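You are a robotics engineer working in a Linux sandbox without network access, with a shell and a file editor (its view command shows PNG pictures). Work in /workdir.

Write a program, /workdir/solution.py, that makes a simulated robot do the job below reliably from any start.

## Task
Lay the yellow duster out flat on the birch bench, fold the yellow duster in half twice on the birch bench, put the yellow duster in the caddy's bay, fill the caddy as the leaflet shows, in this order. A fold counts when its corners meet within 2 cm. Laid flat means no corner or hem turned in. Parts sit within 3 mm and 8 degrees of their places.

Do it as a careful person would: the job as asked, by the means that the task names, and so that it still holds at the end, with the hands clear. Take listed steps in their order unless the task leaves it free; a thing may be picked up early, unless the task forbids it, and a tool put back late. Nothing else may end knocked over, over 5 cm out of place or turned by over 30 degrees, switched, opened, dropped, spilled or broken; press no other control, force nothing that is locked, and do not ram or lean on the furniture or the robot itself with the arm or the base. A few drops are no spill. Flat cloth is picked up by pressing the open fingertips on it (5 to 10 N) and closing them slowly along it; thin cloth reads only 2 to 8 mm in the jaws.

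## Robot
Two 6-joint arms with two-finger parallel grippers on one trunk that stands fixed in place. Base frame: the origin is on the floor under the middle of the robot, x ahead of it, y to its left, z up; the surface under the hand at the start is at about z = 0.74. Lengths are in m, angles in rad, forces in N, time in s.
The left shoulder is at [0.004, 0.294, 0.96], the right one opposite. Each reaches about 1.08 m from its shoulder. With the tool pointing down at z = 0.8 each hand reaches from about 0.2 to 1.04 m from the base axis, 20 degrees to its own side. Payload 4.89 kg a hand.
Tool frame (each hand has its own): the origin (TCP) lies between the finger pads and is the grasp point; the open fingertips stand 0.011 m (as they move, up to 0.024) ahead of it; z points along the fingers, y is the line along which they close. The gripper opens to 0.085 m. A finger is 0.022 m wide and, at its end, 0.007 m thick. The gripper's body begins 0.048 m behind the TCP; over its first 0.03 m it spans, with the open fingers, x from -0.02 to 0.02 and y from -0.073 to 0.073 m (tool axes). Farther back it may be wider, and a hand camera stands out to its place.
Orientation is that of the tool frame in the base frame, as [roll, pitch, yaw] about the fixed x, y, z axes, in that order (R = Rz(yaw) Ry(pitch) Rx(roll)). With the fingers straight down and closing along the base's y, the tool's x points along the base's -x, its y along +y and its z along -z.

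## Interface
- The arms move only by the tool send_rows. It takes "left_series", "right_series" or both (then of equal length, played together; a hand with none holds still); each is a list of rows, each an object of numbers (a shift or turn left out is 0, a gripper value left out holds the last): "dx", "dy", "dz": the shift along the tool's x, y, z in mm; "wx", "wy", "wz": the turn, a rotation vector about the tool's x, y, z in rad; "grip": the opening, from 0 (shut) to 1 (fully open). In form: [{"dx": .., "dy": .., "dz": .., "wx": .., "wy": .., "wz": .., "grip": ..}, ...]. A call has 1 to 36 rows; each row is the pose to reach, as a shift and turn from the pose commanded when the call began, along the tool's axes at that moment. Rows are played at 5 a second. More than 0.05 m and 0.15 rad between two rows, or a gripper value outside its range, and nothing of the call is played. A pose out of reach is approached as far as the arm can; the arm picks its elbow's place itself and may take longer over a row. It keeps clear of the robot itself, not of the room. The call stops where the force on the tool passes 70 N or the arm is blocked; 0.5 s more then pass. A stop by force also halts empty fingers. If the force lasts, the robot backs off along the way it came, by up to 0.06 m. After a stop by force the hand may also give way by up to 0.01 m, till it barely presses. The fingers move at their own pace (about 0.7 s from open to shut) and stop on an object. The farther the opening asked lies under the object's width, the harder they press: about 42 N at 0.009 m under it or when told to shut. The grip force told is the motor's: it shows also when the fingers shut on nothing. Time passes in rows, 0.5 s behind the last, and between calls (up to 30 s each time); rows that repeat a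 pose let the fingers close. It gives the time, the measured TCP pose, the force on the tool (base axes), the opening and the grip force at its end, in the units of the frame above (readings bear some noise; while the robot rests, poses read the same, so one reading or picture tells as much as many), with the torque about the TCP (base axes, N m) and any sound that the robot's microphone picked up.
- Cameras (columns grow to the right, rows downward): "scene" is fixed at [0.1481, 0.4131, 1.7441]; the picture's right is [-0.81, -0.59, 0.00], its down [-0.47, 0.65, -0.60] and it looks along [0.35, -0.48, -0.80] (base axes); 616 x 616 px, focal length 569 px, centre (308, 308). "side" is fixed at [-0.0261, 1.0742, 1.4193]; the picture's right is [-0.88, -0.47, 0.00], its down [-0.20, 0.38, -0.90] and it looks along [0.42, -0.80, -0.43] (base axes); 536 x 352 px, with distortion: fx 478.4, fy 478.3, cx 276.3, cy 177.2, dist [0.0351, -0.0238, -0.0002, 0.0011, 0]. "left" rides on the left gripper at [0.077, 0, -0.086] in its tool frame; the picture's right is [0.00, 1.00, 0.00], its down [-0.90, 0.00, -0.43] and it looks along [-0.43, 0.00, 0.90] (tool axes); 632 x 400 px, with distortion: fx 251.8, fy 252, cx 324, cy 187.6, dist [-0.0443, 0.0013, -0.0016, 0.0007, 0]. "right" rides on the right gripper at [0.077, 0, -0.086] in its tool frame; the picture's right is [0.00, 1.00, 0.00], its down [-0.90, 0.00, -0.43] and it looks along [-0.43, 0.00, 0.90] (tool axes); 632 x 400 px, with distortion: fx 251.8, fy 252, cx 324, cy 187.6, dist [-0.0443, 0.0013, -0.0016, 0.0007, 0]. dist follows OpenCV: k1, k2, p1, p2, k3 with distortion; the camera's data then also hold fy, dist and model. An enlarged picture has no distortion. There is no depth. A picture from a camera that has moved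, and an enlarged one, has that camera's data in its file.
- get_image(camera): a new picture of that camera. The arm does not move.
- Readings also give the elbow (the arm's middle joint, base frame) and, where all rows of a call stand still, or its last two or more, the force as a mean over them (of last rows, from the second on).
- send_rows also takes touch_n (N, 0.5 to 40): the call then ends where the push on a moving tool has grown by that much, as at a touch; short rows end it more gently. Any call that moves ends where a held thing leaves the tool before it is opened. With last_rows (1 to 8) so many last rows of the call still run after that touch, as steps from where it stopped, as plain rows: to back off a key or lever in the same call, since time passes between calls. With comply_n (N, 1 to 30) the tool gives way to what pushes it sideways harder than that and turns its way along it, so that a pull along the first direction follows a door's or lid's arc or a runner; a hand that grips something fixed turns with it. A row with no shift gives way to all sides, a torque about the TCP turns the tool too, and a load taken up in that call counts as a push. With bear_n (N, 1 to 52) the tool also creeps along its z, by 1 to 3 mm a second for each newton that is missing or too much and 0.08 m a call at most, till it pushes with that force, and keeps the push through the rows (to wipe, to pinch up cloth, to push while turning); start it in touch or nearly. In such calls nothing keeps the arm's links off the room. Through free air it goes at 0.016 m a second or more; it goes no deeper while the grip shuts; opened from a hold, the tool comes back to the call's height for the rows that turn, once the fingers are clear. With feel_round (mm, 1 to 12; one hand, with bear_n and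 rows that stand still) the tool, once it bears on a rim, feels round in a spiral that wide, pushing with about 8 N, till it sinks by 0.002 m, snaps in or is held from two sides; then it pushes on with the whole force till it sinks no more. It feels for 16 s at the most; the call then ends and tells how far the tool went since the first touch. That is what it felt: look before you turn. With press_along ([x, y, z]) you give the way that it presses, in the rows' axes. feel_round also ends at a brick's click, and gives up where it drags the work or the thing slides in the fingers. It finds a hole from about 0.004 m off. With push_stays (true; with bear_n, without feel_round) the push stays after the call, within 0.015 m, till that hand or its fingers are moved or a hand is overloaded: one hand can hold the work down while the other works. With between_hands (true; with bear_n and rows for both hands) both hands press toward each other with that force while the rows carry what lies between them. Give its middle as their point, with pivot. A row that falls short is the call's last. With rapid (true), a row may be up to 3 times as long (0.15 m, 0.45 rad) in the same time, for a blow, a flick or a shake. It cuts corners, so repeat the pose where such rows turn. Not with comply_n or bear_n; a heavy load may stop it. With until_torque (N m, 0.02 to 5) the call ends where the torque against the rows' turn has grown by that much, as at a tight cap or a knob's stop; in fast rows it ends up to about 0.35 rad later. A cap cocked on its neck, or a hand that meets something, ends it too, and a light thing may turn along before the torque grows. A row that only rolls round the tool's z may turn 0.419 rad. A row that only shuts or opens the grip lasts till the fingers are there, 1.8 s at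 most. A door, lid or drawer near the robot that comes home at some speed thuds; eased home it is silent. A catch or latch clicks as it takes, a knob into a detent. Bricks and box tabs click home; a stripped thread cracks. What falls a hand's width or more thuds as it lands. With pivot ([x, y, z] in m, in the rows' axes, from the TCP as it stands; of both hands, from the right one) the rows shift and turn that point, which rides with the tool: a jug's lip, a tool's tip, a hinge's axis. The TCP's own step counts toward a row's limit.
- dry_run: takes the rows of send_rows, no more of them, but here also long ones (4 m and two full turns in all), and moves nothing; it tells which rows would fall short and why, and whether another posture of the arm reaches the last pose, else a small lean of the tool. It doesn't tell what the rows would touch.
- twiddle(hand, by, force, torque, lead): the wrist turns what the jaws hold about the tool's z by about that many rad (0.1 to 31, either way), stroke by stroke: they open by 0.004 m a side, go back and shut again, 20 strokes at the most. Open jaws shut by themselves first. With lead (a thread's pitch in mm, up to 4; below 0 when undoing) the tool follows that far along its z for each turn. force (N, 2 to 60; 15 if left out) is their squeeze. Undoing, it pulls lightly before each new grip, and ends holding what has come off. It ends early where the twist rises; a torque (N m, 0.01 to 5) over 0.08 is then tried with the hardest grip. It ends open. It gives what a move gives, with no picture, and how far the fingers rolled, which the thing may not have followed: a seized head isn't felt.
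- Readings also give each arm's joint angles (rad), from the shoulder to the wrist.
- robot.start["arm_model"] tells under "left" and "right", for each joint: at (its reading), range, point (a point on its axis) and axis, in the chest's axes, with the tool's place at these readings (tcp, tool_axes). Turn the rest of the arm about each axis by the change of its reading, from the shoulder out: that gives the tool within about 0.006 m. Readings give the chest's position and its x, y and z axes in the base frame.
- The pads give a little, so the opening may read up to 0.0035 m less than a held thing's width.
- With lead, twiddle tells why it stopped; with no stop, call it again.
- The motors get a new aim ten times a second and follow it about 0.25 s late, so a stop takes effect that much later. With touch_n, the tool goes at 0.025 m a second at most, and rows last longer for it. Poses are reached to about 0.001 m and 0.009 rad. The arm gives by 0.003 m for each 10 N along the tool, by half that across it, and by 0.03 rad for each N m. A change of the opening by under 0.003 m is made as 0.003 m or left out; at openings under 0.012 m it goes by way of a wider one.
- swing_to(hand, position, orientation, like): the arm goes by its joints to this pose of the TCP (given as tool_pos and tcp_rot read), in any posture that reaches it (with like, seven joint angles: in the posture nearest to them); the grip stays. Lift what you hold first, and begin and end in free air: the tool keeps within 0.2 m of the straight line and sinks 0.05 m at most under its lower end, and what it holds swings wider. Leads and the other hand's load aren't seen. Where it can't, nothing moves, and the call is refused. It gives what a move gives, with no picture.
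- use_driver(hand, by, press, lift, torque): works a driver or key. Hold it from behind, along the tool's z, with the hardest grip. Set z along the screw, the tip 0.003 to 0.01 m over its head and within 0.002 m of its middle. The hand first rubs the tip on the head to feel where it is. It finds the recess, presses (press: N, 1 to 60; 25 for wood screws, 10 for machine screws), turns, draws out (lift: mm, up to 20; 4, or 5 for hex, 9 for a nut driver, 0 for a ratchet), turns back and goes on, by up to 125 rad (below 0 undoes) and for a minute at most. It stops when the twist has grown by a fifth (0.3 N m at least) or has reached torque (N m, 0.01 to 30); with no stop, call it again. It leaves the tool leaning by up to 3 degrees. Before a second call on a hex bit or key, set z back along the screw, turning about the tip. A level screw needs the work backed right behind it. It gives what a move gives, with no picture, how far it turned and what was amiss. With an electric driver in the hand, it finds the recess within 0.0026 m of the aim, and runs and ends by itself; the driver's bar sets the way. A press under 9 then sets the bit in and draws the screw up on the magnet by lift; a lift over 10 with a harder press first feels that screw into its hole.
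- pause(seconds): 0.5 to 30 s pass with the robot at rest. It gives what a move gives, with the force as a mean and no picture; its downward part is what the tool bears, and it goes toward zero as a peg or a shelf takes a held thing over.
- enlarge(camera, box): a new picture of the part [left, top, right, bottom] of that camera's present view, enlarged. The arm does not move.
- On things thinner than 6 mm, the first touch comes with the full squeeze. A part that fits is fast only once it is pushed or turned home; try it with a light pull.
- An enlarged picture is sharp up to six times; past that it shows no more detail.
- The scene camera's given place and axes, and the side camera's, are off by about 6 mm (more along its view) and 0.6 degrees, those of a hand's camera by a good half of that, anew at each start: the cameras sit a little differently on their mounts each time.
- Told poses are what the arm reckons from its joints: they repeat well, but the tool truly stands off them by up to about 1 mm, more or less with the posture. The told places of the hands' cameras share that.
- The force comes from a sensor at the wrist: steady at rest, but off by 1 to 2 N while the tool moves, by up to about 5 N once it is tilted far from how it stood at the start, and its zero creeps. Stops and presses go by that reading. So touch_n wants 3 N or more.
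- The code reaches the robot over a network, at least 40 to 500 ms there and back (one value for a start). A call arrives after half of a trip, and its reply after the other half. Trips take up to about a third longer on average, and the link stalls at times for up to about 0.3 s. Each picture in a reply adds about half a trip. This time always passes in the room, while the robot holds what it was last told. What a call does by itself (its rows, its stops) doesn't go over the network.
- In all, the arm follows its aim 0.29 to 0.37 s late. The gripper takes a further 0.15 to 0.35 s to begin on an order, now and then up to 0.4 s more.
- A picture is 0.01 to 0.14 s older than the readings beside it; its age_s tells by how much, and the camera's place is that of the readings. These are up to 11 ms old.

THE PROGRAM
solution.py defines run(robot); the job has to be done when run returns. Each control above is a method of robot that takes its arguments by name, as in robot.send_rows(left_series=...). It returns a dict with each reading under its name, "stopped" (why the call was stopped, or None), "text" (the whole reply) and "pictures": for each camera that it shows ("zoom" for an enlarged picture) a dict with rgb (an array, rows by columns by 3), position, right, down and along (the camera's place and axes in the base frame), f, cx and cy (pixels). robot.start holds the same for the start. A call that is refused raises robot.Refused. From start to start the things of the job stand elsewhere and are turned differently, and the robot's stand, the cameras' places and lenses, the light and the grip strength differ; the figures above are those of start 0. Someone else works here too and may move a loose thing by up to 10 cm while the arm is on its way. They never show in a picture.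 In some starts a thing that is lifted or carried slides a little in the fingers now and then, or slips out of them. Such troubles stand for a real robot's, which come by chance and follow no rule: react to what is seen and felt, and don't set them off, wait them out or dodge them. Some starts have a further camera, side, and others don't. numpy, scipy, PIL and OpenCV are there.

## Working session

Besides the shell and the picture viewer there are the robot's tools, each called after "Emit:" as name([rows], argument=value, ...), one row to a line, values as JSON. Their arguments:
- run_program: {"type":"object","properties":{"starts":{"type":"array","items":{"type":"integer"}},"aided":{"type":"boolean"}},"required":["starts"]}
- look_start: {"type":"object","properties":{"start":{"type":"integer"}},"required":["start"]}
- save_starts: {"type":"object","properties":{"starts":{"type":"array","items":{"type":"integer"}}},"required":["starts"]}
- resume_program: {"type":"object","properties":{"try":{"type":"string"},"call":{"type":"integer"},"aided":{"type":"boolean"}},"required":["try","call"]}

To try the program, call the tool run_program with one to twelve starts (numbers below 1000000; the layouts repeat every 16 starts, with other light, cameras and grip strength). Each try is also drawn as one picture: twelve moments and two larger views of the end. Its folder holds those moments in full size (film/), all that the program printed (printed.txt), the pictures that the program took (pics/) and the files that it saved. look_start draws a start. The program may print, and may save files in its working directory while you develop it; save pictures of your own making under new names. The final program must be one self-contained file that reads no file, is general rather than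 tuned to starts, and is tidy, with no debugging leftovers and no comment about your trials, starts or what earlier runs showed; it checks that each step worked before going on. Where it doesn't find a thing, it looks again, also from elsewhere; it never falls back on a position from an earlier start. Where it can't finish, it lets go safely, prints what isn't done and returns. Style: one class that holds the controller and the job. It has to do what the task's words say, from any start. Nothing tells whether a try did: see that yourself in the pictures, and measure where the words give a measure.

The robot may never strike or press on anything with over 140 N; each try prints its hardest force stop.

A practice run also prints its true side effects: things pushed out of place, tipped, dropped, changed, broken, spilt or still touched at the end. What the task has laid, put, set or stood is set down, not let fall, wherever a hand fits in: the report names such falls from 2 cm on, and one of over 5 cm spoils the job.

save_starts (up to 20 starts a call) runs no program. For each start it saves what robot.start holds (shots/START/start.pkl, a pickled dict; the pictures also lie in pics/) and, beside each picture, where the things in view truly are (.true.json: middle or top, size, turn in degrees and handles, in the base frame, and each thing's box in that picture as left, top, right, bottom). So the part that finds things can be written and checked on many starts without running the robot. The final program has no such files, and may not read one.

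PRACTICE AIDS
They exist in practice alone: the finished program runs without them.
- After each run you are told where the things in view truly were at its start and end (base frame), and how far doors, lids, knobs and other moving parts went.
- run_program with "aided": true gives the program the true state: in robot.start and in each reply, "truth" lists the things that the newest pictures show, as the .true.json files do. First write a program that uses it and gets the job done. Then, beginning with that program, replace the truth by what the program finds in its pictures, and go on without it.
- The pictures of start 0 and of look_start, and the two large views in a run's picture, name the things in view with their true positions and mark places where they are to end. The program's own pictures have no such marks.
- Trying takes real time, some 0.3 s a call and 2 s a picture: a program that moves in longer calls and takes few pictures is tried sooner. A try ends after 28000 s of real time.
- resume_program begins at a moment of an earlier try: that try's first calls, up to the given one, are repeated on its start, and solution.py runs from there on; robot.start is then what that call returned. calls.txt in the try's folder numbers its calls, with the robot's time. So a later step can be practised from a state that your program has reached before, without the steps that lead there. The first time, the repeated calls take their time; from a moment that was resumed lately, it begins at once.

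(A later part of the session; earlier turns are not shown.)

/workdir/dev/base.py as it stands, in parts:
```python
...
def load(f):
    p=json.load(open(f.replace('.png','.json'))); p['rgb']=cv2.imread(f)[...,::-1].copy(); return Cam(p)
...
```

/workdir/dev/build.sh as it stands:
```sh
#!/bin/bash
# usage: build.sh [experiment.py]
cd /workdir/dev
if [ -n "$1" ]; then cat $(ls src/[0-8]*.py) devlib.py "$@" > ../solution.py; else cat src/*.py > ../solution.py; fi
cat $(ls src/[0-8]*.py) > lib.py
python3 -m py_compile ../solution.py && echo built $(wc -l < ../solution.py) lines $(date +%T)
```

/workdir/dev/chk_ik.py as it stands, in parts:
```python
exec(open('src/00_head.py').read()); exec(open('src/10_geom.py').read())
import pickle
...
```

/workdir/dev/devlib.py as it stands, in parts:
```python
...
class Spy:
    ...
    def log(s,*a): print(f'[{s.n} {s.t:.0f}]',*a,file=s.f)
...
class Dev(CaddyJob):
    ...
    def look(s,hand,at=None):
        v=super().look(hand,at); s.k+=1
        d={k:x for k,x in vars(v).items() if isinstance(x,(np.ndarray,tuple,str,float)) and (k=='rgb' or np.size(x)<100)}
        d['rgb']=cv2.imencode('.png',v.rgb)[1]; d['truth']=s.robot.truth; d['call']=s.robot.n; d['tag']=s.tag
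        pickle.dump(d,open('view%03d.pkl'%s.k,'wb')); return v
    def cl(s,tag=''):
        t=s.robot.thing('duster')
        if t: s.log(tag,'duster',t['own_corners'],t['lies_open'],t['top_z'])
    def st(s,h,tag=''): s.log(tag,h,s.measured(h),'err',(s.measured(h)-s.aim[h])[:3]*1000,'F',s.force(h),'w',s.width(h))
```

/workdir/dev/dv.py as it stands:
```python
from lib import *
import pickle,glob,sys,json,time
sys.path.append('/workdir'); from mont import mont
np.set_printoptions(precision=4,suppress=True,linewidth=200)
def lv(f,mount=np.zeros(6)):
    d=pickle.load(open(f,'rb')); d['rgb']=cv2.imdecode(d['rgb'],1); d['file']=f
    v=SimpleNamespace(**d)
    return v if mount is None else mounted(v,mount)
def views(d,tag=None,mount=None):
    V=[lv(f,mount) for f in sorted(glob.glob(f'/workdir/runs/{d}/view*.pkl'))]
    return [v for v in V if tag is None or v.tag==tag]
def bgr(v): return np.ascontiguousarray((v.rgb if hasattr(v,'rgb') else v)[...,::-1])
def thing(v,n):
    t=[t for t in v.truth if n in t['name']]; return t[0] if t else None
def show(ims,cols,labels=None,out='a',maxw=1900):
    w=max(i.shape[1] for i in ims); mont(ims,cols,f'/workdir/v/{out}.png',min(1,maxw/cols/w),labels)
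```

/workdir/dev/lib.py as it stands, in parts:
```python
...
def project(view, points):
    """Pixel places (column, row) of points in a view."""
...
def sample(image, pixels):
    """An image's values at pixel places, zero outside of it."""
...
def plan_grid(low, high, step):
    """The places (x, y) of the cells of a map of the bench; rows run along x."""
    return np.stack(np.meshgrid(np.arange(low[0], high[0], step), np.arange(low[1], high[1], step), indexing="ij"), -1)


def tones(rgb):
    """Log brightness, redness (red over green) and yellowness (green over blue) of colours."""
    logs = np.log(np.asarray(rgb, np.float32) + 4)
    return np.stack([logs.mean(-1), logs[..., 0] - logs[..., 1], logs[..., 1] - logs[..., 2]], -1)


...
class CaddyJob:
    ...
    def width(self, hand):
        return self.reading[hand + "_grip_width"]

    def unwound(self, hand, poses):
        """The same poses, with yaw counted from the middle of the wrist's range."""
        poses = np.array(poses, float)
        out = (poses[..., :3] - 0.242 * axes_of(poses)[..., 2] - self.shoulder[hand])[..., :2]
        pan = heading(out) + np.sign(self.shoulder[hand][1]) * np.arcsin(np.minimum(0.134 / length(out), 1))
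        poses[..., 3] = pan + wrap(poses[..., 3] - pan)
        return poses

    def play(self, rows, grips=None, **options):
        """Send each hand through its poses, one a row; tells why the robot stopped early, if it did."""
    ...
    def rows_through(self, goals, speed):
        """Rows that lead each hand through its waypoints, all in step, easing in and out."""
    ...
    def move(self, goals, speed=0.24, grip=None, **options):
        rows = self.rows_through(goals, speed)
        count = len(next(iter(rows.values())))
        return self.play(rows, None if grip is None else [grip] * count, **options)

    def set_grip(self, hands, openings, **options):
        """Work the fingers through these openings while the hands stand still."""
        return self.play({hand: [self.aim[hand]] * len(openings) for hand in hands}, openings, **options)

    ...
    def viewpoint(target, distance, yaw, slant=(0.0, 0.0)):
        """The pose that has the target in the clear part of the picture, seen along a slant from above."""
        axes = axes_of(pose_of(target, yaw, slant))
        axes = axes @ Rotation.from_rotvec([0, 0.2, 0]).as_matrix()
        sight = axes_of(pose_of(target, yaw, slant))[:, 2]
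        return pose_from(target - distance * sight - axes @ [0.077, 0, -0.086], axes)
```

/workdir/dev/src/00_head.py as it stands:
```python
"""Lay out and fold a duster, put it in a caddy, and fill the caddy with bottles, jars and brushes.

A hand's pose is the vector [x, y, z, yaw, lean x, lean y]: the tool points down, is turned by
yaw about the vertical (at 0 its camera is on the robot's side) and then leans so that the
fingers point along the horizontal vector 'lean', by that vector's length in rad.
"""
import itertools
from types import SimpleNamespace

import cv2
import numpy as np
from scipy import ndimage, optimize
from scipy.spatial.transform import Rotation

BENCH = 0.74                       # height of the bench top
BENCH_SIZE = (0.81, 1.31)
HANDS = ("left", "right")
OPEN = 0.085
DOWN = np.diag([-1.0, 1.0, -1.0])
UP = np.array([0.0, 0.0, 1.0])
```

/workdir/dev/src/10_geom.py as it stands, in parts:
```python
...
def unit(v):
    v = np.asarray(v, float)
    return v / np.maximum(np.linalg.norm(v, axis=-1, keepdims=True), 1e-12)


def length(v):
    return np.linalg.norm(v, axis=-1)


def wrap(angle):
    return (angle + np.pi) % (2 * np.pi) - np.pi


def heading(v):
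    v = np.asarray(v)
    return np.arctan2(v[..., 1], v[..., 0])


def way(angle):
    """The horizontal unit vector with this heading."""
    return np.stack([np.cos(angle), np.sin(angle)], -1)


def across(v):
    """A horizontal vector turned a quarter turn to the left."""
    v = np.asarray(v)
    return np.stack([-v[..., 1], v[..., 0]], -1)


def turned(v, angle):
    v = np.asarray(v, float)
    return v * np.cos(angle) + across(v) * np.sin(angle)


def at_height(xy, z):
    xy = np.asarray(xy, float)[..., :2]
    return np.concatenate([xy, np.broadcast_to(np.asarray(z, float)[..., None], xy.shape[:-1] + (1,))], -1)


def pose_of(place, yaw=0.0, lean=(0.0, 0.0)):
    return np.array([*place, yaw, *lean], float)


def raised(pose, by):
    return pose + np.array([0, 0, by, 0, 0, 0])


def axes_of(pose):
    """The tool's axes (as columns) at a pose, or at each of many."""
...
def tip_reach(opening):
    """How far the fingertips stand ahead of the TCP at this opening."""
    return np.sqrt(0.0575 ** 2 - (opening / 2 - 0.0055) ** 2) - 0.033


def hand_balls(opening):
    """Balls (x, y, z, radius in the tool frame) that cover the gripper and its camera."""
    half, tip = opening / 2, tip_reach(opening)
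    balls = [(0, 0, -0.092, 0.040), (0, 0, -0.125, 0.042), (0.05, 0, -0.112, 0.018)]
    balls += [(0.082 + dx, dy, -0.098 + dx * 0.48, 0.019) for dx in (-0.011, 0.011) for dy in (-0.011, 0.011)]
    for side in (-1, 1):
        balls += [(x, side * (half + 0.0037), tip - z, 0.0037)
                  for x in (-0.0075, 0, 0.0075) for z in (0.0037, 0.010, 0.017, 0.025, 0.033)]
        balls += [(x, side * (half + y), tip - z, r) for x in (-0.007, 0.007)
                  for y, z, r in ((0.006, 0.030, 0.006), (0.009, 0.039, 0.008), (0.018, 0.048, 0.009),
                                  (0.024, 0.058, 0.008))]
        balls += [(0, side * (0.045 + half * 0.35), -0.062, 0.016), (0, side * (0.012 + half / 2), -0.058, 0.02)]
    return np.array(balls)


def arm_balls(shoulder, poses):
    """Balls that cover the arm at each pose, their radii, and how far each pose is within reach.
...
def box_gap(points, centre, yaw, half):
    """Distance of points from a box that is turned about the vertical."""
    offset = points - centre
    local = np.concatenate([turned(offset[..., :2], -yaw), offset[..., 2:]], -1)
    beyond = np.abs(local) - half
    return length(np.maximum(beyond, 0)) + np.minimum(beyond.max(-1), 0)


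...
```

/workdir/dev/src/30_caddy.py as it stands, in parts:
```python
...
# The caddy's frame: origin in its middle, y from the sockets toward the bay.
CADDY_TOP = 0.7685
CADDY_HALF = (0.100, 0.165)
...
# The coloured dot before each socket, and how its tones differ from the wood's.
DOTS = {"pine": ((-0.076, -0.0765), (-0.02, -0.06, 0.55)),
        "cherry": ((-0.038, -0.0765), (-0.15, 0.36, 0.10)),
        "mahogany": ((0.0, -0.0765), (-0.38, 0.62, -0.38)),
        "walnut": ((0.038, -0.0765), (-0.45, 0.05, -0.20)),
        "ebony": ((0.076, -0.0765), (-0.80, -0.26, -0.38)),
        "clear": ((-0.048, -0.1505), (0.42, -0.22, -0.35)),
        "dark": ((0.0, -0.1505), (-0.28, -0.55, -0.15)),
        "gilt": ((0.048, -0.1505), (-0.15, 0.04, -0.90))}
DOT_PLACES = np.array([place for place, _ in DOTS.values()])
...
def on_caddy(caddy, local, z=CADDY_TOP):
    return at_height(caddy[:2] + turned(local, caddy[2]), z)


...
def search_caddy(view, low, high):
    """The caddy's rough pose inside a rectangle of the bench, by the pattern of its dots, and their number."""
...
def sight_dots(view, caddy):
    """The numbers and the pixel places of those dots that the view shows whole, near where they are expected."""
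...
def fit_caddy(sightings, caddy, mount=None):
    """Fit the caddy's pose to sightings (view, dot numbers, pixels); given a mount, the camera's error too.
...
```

View /workdir/v/a.png

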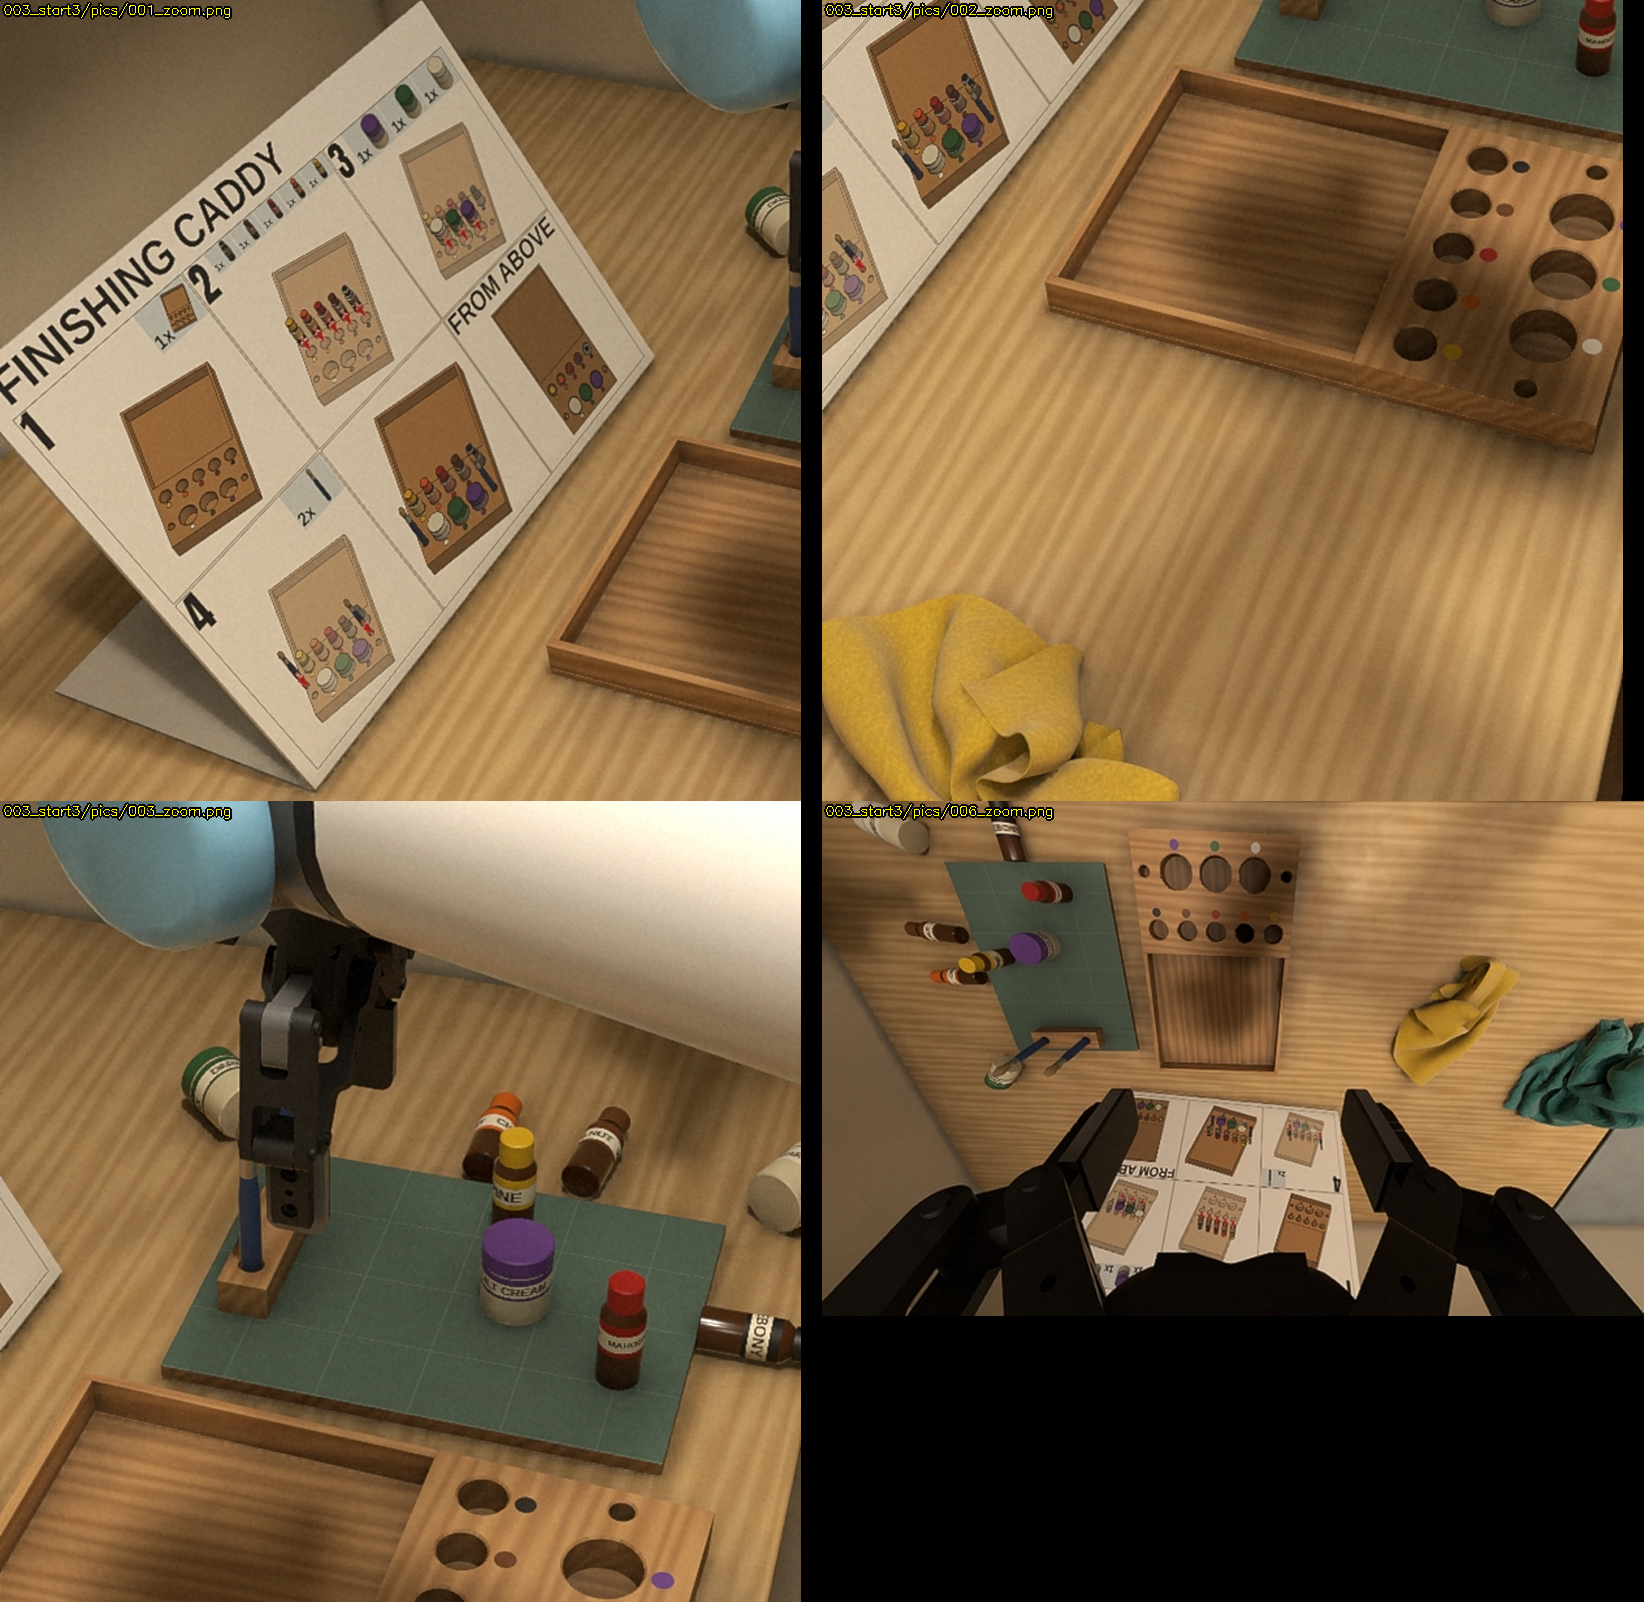

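View /workdir/v/b.png

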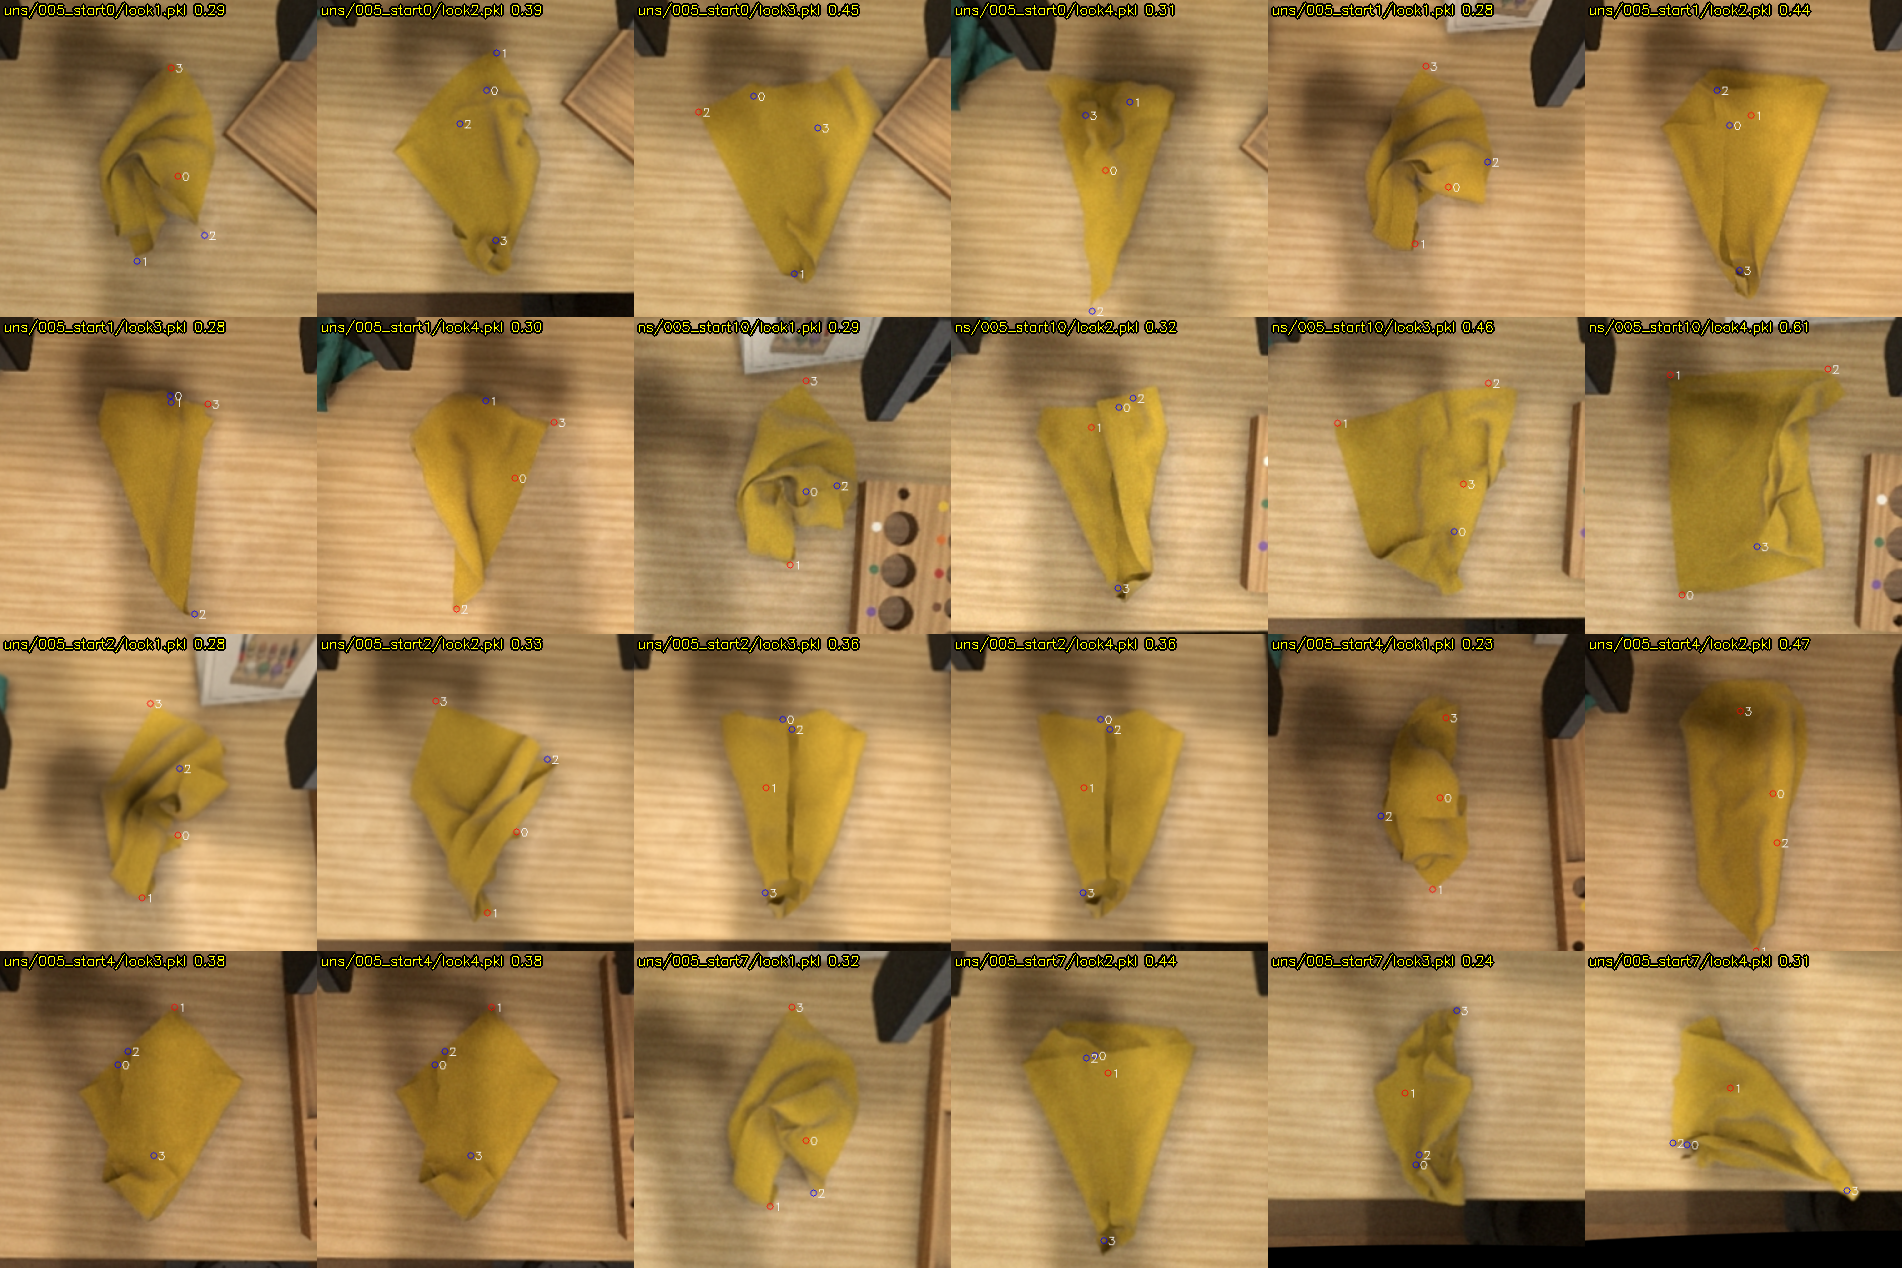

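```bash
cd /workdir/dev
python3 - <<'E'
import re
s=open('src/30_caddy.py').read()
s=s.replace('CADDY_TOP = 0.7685','CADDY_TOP = 0.7692')
s=s.replace('(-0.076, -0.0765)','(-0.0755, -0.0765)').replace('(-0.038, -0.0765)','(-0.03774, -0.0765)').replace('(0.038, -0.0765)','(0.03774, -0.0765)').replace('(0.076, -0.0765)','(0.0755, -0.0765)')
s=s.replace('(-0.048, -0.1505)','(-0.0477, -0.15)').replace('(0.0, -0.1505)','(0.0, -0.15)').replace('(0.048, -0.1505)','(0.0477, -0.15)')
open('src/30_caddy.py','w').write(s)
s=open('src/10_geom.py').read()
s=s.replace('''def hand_balls(''','''def tip_pose(tip, yaw, lean, opening):
    """The pose that has the middle of the fingertips at this place."""
    pose = pose_of(tip, yaw, lean)
    pose[:3] -= tip_reach(opening) * axes_of(pose)[:, 2]
    return pose


def hand_balls(''')
open('src/10_geom.py','w').write(s)
E
cat > src/35_duster.py <<'E'


# ---------------------------------------------------------------- the duster

DUSTER = 0.25                      # its side
STRIDE = 0.002                     # between the points of its outline


def duster_mask(view, grid):
    """The cells of a map of the bench that the duster covers in a view."""
    rgb = sample(view.rgb, project(view, at_height(grid, BENCH + 0.001)))
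    tone = tones(cv2.GaussianBlur(rgb.astype(np.float32), (0, 0), 0.8))
    yellow = tone[..., 2] - tone[..., 1]
    wood = np.percentile(yellow[(rgb.max(-1) > 50) & (tone[..., 1] > 0.1)], 20)
    mask = ndimage.binary_closing((yellow > wood + 0.33) & (tone[..., 1] > 0) & (rgb.max(-1) > 12))
    labels, count = ndimage.label(ndimage.binary_opening(mask))
    if not count:
        return mask
    return ndimage.binary_fill_holes(labels == 1 + np.argmax(np.bincount(labels.ravel())[1:]))


def trace_duster(views, grid):
    """The duster's outline (anticlockwise) from several views, and how far they disagree at each point.

    A hem that lies on the bench is seen at the same place from everywhere; a fold stands up and is not.
    """
    step = grid[1, 0, 0] - grid[0, 0, 0]
    masks = [duster_mask(view, grid) for view in views]
    depths = np.array([ndimage.distance_transform_edt(mask) - ndimage.distance_transform_edt(~mask) for mask in masks])
    depths = ndimage.gaussian_filter(depths - np.sign(depths) / 2, (0, 1, 1))
    contours = cv2.findContours(np.uint8(depths.min(0) > 0), cv2.RETR_EXTERNAL, cv2.CHAIN_APPROX_NONE)[0]
    cells = ndimage.gaussian_filter1d(max(contours, key=cv2.contourArea)[:, 0, ::-1] * 1.0, 1.5, axis=0, mode="wrap")
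    if np.sum(across(cells) * np.roll(cells, -1, 0)) < 0:
        cells = cells[::-1]
    run = np.concatenate([[0], np.cumsum(length(np.diff(cells, axis=0)))])
    cells = np.stack([np.interp(np.arange(0, run[-1], STRIDE / step), run, column) for column in cells.T])
    spread = np.ptp([ndimage.map_coordinates(depth, cells, order=1) for depth in depths], axis=0)
    return grid[0, 0] + cells.T * step, spread * step


def corner_angles(outline, span=0.022):
    """The inner angle at each point of an outline, and the heading that halves it."""
    count = round(span / STRIDE)
    ahead, behind = (heading(np.roll(outline, shift, 0) - outline) for shift in (-count, count))
    angles = (behind - ahead) % (2 * np.pi)
    return angles, ahead + angles / 2


def find_hems(outline, spread):
    """Stretches of the outline to take the duster by, the most promising first.

    Each is a pair of (place, inward heading, whether it is a corner); the cloth lies to the left of it.
    """
    count = len(outline)
    thin = np.clip((0.0042 - spread) / 0.0016, -1, 1)
    angles, inward = corner_angles(outline)
    corners = np.flatnonzero((angles == ndimage.minimum_filter1d(angles, 15, mode="wrap")) & (angles < 2.15))
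    sure = ndimage.uniform_filter1d(thin, 21, mode="wrap") * np.exp(-((angles - 1.65) / 0.6) ** 2)
    ends = sorted({*corners, *(i for i in range(0, count, 6) if angles[i] > 2.3)})
    hems = []
    for first, last in itertools.permutations(ends, 2):
        between = np.arange(first, first + (last - first) % count + 1) % count
        chord = outline[last] - outline[first]
        if length(chord) < 0.085 or len(between) * STRIDE > 1.3 * DUSTER or not {first, last} & {*corners}:
            continue
        bulge = np.abs((outline[between] - outline[first]) @ across(unit(chord))).max()
        score = STRIDE * np.sum(np.minimum(thin[between], 0.6 * thin[between])) - 3 * max(bulge - 0.008, 0)
        score += sum(0.06 * max(sure[i], 0) if i in corners else 0.02 * thin[i] - 0.02 for i in (first, last))
        hems.append((score, [(outline[i], inward[i], i in corners) for i in (first, last)]))
    return sorted(hems, key=lambda hem: -hem[0])
E
cat > src/55_room.py <<'E'

    # ------------------------------------------------------------ keeping clear

    def balls(self, hand, poses, opening):
        """Centres and radii of balls that cover a hand and its arm at each pose, and the reserve of reach."""
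        poses, own = np.atleast_2d(poses), hand_balls(opening)
        centres, radii, within = arm_balls(self.shoulder[hand], poses)
        placed = poses[:, None, :3] + own[:, :3] @ axes_of(poses).transpose(0, 2, 1)
        return np.concatenate([placed, centres], 1), np.concatenate([own[:, 3], radii]), within

    def room_gap(self, points, but=()):
        """How far points are from the walls, the shelf and the things on the bench, but for the named ones."""
        x, y, z = np.moveaxis(points - at_height(self.corner, BENCH), -1, 0)
        gaps = [y, BENCH_SIZE[0] - x, box_gap(np.stack([x, y, z], -1), *SHELF)]
        gaps += [box_gap(points, *block) for block in self.blocks]
        if "caddy" not in but:
            gaps.append(box_gap(points, at_height(self.caddy, BENCH), self.caddy[2], [*CADDY_HALF, CADDY_TOP - BENCH]))
        return np.min(gaps, 0)

    def clearance(self, hand, poses, opening, but=()):
        """For each pose, the least gap between the room and the hand or arm; below zero where out of reach."""
        centres, radii, within = self.balls(hand, poses, opening)
        gaps = self.room_gap(centres, but)
        gaps = np.where(radii > 0.01, np.minimum(gaps, centres[..., 2] - BENCH), gaps) - radii
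        return np.where(within > 0, gaps.min(1), within - 0.1)

    def apart(self, left, right, opening, crosswise=False):
        """The gap between the two arms at pairs of poses, or at every left pose with every right one."""
        (a, a_radii, _), (b, b_radii, _) = self.balls("left", left, opening), self.balls("right", right, opening)
        keep = (a_radii > 0.007) | (np.arange(len(a_radii)) % 7 == 0)
        a, b, both = a[:, keep], b[:, keep], a_radii[keep, None] + b_radii[keep]

        def gaps(one, other):
            squares = np.sum(one ** 2, -1)[..., None] + np.sum(other ** 2, -1)[..., None, :]
            return (np.sqrt(np.abs(squares - 2 * one @ np.swapaxes(other, -1, -2))) - both).min((-1, -2))

        return np.array([gaps(one, b) for one in a]) if crosswise else gaps(a, b)

    def leeway(self, rows, opening, but=()):
        """The least gap to the room and between the arms along rows; a hand without rows stands still."""
        left, right = (rows.get(hand, self.aim[hand]) for hand in HANDS)
        return min(self.apart(left, right, opening).min(),
                   *(self.clearance(hand, poses, opening, but).min() for hand, poses in rows.items()))

    def travel(self, goals, grip=None, margin=0.012):
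        """Bring hands to their goals through free air, by a detour where the straight way isn't clear."""
        opening = max(self.opening[hand] for hand in goals) if grip is None else grip
        ends = [{hand: self.aim[hand] for hand in goals}, goals]
        margin = min(margin, *(self.leeway(end, opening) - 0.002 for end in ends))

        def detour(hand, height, aside):
            first, last = self.aim[hand].copy(), self.unwound(hand, goals[hand])
            middle = (first + last) / 2
            middle[1] += aside * np.sign(self.shoulder[hand][1])
            middle[0] -= aside / 2
            stops = np.array([first, middle, last])
            stops[:, 2] = np.maximum(stops[:, 2], height)
            return [*stops, goals[hand]]

        for height, aside in ((0, 0), (0.92, 0), (0.92, 0.08), (1.03, 0), (1.03, 0.1), (1.03, 0.2), (1.12, 0.1)):
            rows = self.rows_through({hand: detour(hand, height, aside) for hand in goals}, 0.24)
            if self.leeway(rows, opening) >= max(margin, -0.002):
                count = len(next(iter(rows.values())))
                stopped = self.play(rows, None if grip is None else [grip] * count)
                if stopped:
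                    raise RuntimeError("the arm was stopped on its way: " + stopped)
                return
        raise RuntimeError("there is no clear way for the arm")

    def parked(self, hand):
        return pose_of((0.38, 0.28 * np.sign(self.shoulder[hand][1]), 1.04))
E
cat > src/60_cloth.py <<'E'

    # ------------------------------------------------------------ the duster

    def see_duster(self, near):
        """Look at the duster from above and from four sides; gives its outline and the views' disagreement."""
        self.travel({"left": self.viewpoint(at_height(near, BENCH), 0.46, 0), "right": self.parked("right")}, OPEN)
        grid = plan_grid(near - 0.3, near + 0.3, 0.002)
        cells = grid[duster_mask(self.look("left"), grid)]
        low, high = cells.min(0) - 0.025, cells.max(0) + 0.025
        middle = at_height((low + high) / 2, BENCH)
        frame = [(x, y, z) for x in (low[0], high[0]) for y in (low[1], high[1]) for z in (BENCH, BENCH + 0.02)]
        views = []
        for side in way(np.radians([0, 90, 180, 270])):
            poses = [self.viewpoint(middle, 0.43, 0, side * slant) for slant in (0.6, 0.5, 0.4, 0.3)]
            poses = [pose for pose in poses if self.leeway({"left": pose}, OPEN) > 0.02]
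            if poses:
                self.travel({"left": poses[0]})
                views.append(self.look("left", frame))
        return trace_duster(views, plan_grid(low - 0.03, high + 0.03, 0.001))

    def free_spot(self):
        """The middle of the freest square of the bench that both hands reach."""
        spots = plan_grid(self.corner + (0.15, 0.7), self.corner + (0.3, 1.15), 0.01).reshape(-1, 2)
        square = plan_grid((-0.13, -0.13), (0.131, 0.131), 0.026).reshape(-1, 2)
        gaps = self.room_gap(at_height(spots[:, None] + square, BENCH + 0.02)).min(1)
        gaps = np.minimum(gaps, spots[:, 0] - self.corner[0] - 0.125)
        return spots[np.argmax(np.minimum(gaps, 0.05) - 0.1 * length(spots - self.shoulder["right"][:2]))]

    @staticmethod
    def pair_poses(hand, stations, twist, splay):
        """A hand's poses at stations (x, y, z of the middle between the fingertips, heading and length of their line)."""
        side = 1 if hand == "left" else -1
        return np.array([tip_pose((*((x, y) + side * gap / 2 * way(line)), z), line + twist, -side * splay * way(line), 0)
                         for x, y, z, line, gap in stations])

    @staticmethod
    def laying(end, drag, line, gap, hang):
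        """Stations that lay hanging cloth down by drawing it along, so that the hands end at a place."""
        return [(*(end[:2] - back * way(drag)), end[2] + up, line, gap)
                for back, up in ((hang + 0.045, hang + 0.015), (0.055, 0.025), (0, 0))]

    def plan_carry(self, holds, ends, hang, opening, but=()):
        """How two hands best pinch cloth, lift it and lay it down, or None.

        holds: for each of two pinches, its choices (place, yaw, cost).
        ends: choices (place of the middle between the hands, heading of the drag, heading from first to second pinch).
        """
        best = None
        for order in ((0, 1), (1, 0)):
            choices, poses, costs = {}, {}, {}
            for hand, number in zip(HANDS, order):
                choices[hand] = [(place, yaw + turn, cost + abs(lean), lean) for place, yaw, cost in holds[number]
                                 for turn in (0, np.pi) for lean in (0, -0.25, 0.25, -0.45, 0.45, -0.6, 0.6)]
                poses[hand] = self.unwound(hand, [
                    tip_pose(place + UP * (0.004 + 0.011 * abs(np.sin(lean))), yaw, lean * way(yaw), opening)
                    for place, yaw, _, lean in choices[hand]])
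                gaps = np.minimum(self.clearance(hand, poses[hand], opening),
                                  self.clearance(hand, raised(poses[hand], 0.06), opening))
                costs[hand] = np.where(gaps > 0.004, [choice[2] for choice in choices[hand]], np.inf)
            between = self.apart(poses["left"], poses["right"], opening, crosswise=True)
            total = np.where(between > 0.012, costs["left"][:, None] + costs["right"] - 5 * np.minimum(between, 0.04), np.inf)
            for flat in np.argsort(total, axis=None)[:40]:
                picks = dict(zip(HANDS, np.unravel_index(flat, total.shape)))
                cost = total.flat[flat]
                if cost >= (best.cost if best else np.inf):
                    break
                pinches = {hand: poses[hand][picks[hand]] for hand in HANDS}
                left, right = (choices[hand][picks[hand]][0] for hand in HANDS)
                for end, drag, line in ends:
                    plan = self.plan_way(pinches, left, right, end, drag, line + np.pi * order[1], hang, but)
                    if plan and cost + plan.cost < (best.cost if best else np.inf):
                        best = plan
                        best.cost += cost
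        return best

    def plan_way(self, pinches, left, right, end, drag, line, hang, but):
        """The way of two hands from their pinches up and over to where they lay the cloth down, or None."""
        first, gap = heading(left - right), length(left - right) - 0.03
        turn = wrap(line - first)
        if abs(turn) > 2.1 or np.sin(line) < -0.3:
            return None
        lay = self.laying(end, drag, first + turn, gap, hang)
        lifted = np.array([*((left + right)[:2] / 2), BENCH + 0.6 * hang, first, gap])
        over = np.linspace(lifted, lay[0], 2 + int(abs(turn) / 0.35))
        twists = {hand: pinches[hand][3] - first for hand in HANDS}
        for splays in sorted(itertools.product((0, 0.25, 0.5), (0, 0.25, 0.45, 0.6)), key=sum):
            ways = {hand: np.vstack([raised(pinches[hand], 0.02), self.pair_poses(hand, [*over, *lay[1:]], twists[hand], splay)])
                    for hand, splay in zip(HANDS, splays)}
            rows = {hand: np.vstack([poses, (poses[1:] + poses[:-1]) / 2]) for hand, poses in ways.items()}
            wound = any(np.abs(np.diff(self.unwound(hand, poses)[:, 3])).max() > 2 for hand, poses in ways.items())
            if not wound and self.leeway(rows, 0.02, but) > 0.01:
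                return SimpleNamespace(pinches=pinches, lift={hand: poses[:-2] for hand, poses in ways.items()},
                                       twists=twists, splays=dict(zip(HANDS, splays)), end=end, drag=drag,
                                       line=first + turn, gap=gap, hang=hang, cost=0.2 * abs(turn) + 0.5 * sum(splays))
        return None

    def pinch(self, poses, opening):
        """Press the open fingertips on the cloth and close them along it; tells whether all hands hold some."""
        self.travel({hand: raised(pose, 0.06) for hand, pose in poses.items()}, opening)
        self.move(poses, 0.1)
        self.set_grip(poses, [opening] * 3 + [*np.linspace(opening, 0, 9)] + [0, 0], bear_n=7)
        return all(self.width(hand) > 0.0006 for hand in poses)

    def let_go(self, hands, opening=0.03):
        self.set_grip(hands, [opening] * 3)
        self.move({hand: raised(self.aim[hand], 0.07) for hand in hands}, 0.12)

    def carry(self, plan, opening):
        """Pinch the cloth with both hands, lift it, draw it taut and lay it down; tells whether it stayed in hand."""
        held = self.pinch(plan.pinches, opening) and not self.move(plan.lift, 0.16)
        if held:
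            start = self.laying(plan.end, plan.drag, plan.line, plan.gap, plan.hang)[0]
            wide = {hand: self.pair_poses(hand, [(*start[:4], 0.33)], plan.twists[hand], plan.splays[hand]) for hand in HANDS}
            self.move(wide, 0.012, touch_n=3)
            tips = [self.aim[hand][:3] + tip_reach(0) * axes_of(self.aim[hand])[:, 2] for hand in HANDS]
            self.st('left','stretch'); self.st('right','stretch')
            plan.gap = length(tips[0] - tips[1]) - 0.008
            stations = self.laying(plan.end, plan.drag, plan.line, plan.gap, plan.hang)
            ways = {hand: self.pair_poses(hand, stations, plan.twists[hand], plan.splays[hand]) for hand in HANDS}
            self.move({hand: poses[0] for hand, poses in ways.items()}, 0.05)
            self.st('left','relax'); self.film('hang')
            held = not self.move({hand: poses[1:] for hand, poses in ways.items()}, 0.14)
            self.film('laid')
        self.let_go(HANDS)
        return held

    @staticmethod
    def holds_at(place, inward, corner, opening):
        """Ways to pinch the cloth at a corner, or at a point of its hem."""
        if corner:
            return [(at_height(place + 0.024 * way(inward), BENCH), inward + turn, 2 * abs(turn))
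                    for turn in (0, -0.3, 0.3, -0.7, 0.7)]
        return [(at_height(place + (0.012 + opening / 2 * abs(np.sin(turn))) * way(inward), BENCH), inward + turn, 0.3 * abs(turn))
                for turn in (0, -0.5, 0.5, -1.0, 1.0, 1.57)]

    def spread_once(self, outline, spread, spot):
        """Take the duster by the ends of its best hem and lay it down anew."""
        ends = [(at_height(spot + 0.11 * way(drag), BENCH + 0.006), drag, drag + np.pi / 2) for drag in (0, np.pi)]
        for score, hem in find_hems(outline, spread)[:25]:
            hang = np.hypot(DUSTER, max(DUSTER - length(hem[1][0] - hem[0][0]), 0)) + (0 if score > 0.1 else 0.03)
            plan = self.plan_carry([self.holds_at(*end, 0.04) for end in hem], ends, hang, 0.04)
            self.log('hem', round(score, 3), hem, plan and (plan.cost, plan.splays, plan.drag))
            if plan:
                self.note(hem=hem, pinches=plan.pinches)
                return self.carry(plan, 0.04)
        return False
E
python3 - <<'E'
s=open('/workdir/dev/src/00_head.py').read()
s=s.replace('HANDS =','SHELF = ((0.8, 0.6, 0.85), 0.0, (0.2, 0.9, 0.3))        # a box, from the bench\'s near right corner\nHANDS =')
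open('/workdir/dev/src/00_head.py','w').write(s)
s=open('/workdir/dev/devlib.py').read()
s+='''    def note(s,**k):
        pickle.dump(k,open('note%03d.pkl'%s.k,'wb'))
    def film(s,tag):
        if getattr(s,'filming',False):
            for c in ('side','scene'):
                if c in s.robot.start['pictures']:
                    cv2.imwrite('film%03d_%s.jpg'%(s.robot.n,tag),s.robot.get_image(camera=c)['pictures'][c]['rgb'][...,::-1]); break
    def true_room(s):
        T=s.robot.thing; b=np.array(T('bench')['top'][:2]); s.corner=b-np.array(BENCH_SIZE)/2
        c=T('finishing caddy'); bay=np.array(T('bay')['top']); s.caddy=np.array([*c['centre'][:2],heading(bay-c['centre'])-np.pi/2])
        s.blocks=[(at_height(b+(-0.032,0.535),BENCH),0,(0.095,0.105,0.07))]
        l=T('leaflet')
        if l:
            y=np.radians(l['yaw'])+np.pi/2
            for k in range(4): s.blocks.append((at_height(np.array(l['centre'][:2])+way(y)*0.02*k,BENCH),y,(0.097-0.02*k,0.21,0.0665*(k+1))))
    def calibrate(s,hand):
        H=on_caddy(s.caddy,(0,-0.11)); sq=np.array([[a,e,0] for a in(-1,1) for e in(-1,1)]); S=[]; sg=1 if hand=='left' else -1
        tag=s.tag; s.tag='cal'
        for yaw,sl in ((0,(0,0)),(1.5,(0.2,-0.2*sg)),(-1.5,(0.2,-0.2*sg))):
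            s.travel({hand:s.viewpoint(H,0.27,yaw-0.4*sg,sl)}); v=s.look(hand,H+sq*0.11)
            c,_=search_caddy(v,H[:2]-0.13,H[:2]+0.13); S.append((v,*sight_dots(v,c)))
        s.caddy,s.mount[hand],miss=fit_caddy(S,c,s.mount[hand]); s.log('cal',hand,s.caddy,s.mount[hand],miss,[len(x[1]) for x in S]); s.tag=tag
'''
s=s.replace("d['tag']=s.tag","d['tag']=s.tag; d['mount']=s.mount[hand]")
open('/workdir/dev/devlib.py','w').write(s)
E
cat > e4.py <<'E'
def run(robot):
    j=Dev(robot); j.filming=True
    j.move({'left':j.viewpoint(at_height([0.58,0.15],BENCH),0.5,0)}); j.tag='survey'; j.look('left'); j.true_room()
    j.calibrate('left')
    spot=j.free_spot(); j.log('spot',spot,'corner',j.corner)
    near=np.array(j.robot.thing('duster')['centre'][:2]) if j.robot.thing('duster') else spot
    try:
        for it in range(4):
            j.tag='it%d'%it
            outline,spread=j.see_duster(near); j.cl(j.tag)
            if it==3 or j.robot.thing('duster')['lies_open']>0.97: break
            j.log('ok',j.spread_once(outline,spread,spot)); near=spot
    except RuntimeError as e: j.log('ERR',e)
E
./build.sh e4.py
cat > t1.py <<'E'
from dv import *
exec(open('devlib.py').read())
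class R:
    Refused=Exception
    def __init__(s,k):
        s.start=pickle.load(open(f'/workdir/shots/{k}/start.pkl','rb')); T={}
        for f in glob.glob(f'/workdir/shots/{k}/pics/*.true.json'):
            for t in json.load(open(f))['things']: T[t['name']+str(t.get('centre'))]=t
        s.start['truth']=list(T.values())
def job(k):
    j=Dev(R(k)); j.true_room(); return j
if __name__=='__main__':
  for k in range(16):
    j=job(k); spot=j.free_spot(); t=time.time(); out=[]
    for ang in (0,0.7,1.57,2.4,3.14,-1.57):
        sq=spot+turned(np.array([[-1,-1],[1,-1]])*0.125,ang); hem=[(sq[0],ang+np.pi/4,True),(sq[1],ang+3*np.pi/4,True)]
        ends = [(at_height(spot + 0.11 * way(drag), BENCH + 0.006), drag, drag + np.pi / 2) for drag in (0, np.pi)]
        p=j.plan_carry([j.holds_at(*e,0.04) for e in hem],ends,0.25,0.04); out.append(p and (round(p.cost,2),tuple(p.splays.values()),round(p.drag)))
    print(k,j.corner,spot,[(None if o is None else (float(o[0]),)+o[1:]) for o in out],round(time.time()-t,1))
E
python3 t1.py
```

```text
built 797 lines 13:52:14
0 [ 0.28  -0.585] [0.43  0.115] [None, None, None, None, None, None] 2.6
1 [ 0.38  -0.585] [0.56  0.255] [(0.24, (0, 0.25), 3), (-0.03, (0, 0), 0), (-0.2, (0, 0), 0), None, (0.37, (0, 0.25), 3), (-0.07, (0, 0.25), 3)] 5.5
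2 [ 0.28  -0.585] [0.46  0.315] [(0.24, (0, 0.25), 3), (0.1, (0.25, 0), 0), (-0.07, (0.25, 0), 0), None, (0.46, (0.25, 0.25), 3), (-0.07, (0, 0.25), 3)] 4.9
3 [ 0.38  -0.585] [0.56  0.255] [(0.24, (0, 0.25), 3), (-0.03, (0, 0), 0), (-0.2, (0, 0), 0), None, (0.37, (0, 0.25), 3), (-0.07, (0, 0.25), 3)] 5.7
4 [ 0.38  -0.635] [0.54  0.285] [(0.24, (0, 0.25), 3), (1.01, (0, 0.25), 0), (-0.2, (0, 0), 0), None, (0.36, (0, 0.25), 3), (-0.07, (0, 0.25), 3)] 7.1
5 [ 0.38  -0.585] [0.56  0.315] [(0.37, (0, 0.25), 0), (-0.03, (0, 0), 0), (-0.2, (0, 0), 0), None, (0.87, (0, 0.45), 3), (0.03, (0, 0.45), 3)] 6.4
6 [ 0.28  -0.585] [0.45  0.325] [(0.36, (0.25, 0.25), 3), (0.1, (0.25, 0), 0), (-0.07, (0.25, 0), 0), None, (0.46, (0.25, 0.25), 3), (0.3, (0.25, 0.25), 3)] 4.0
7 [ 0.33  -0.585] [0.51  0.285] [(0.24, (0, 0.25), 3), (-0.03, (0, 0), 0), (-0.2, (0, 0), 0), None, (0.35, (0, 0.25), 3), (-0.07, (0, 0.25), 3)] 3.8
8 [ 0.33  -0.685] [0.48  0.255] [(0.11, (0, 0), 3), None, (-0.2, (0, 0), 0), (-0.03, (0, 0), 0), (0.36, (0, 0.25), 3), (-0.2, (0, 0), 3)] 3.9
9 [ 0.38  -0.585] [0.56  0.275] [(0.36, (0, 0.25), 0), (-0.03, (0, 0), 0), (-0.2, (0, 0), 0), None, (0.46, (0, 0.45), 3), (0.03, (0, 0.45), 3)] 5.2
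10 [ 0.28  -0.635] [0.43  0.295] [(0.36, (0.5, 0), 3), None, None, None, (0.46, (0.5, 0), 3), (0.3, (0.5, 0), 3)] 4.8
11 [ 0.28  -0.585] [0.47  0.295] [(0.24, (0, 0.25), 3), (-0.03, (0, 0), 0), (-0.2, (0, 0), 0), None, (0.34, (0, 0.25), 3), (-0.07, (0, 0.25), 3)] 3.7
12 [ 0.38  -0.635] [0.54  0.275] [(0.24, (0, 0.25), 3), (-0.03, (0, 0), 0), (-0.2, (0, 0), 0), None, (0.36, (0, 0.25), 3), (-0.07, (0, 0.25), 3)] 4.0
13 [ 0.33  -0.635] [0.48  0.065] [None, None, None, None, None, None] 1.7
14 [ 0.38  -0.635] [0.56  0.225] [(0.24, (0, 0.25), 3), (-0.03, (0, 0), 0), (-0.2, (0, 0), 0), None, (0.37, (0, 0.25), 3), (-0.07, (0, 0.25), 3)] 4.3
15 [ 0.33  -0.585] [0.57  0.335] [(0.37, (0, 0.25), 0), (-0.03, (0, 0), 0), (-0.07, (0, 0.25), 0), None, (1.86, (0, 0.6), 3), (0.1, (0, 0.6), 3)] 5.9
```

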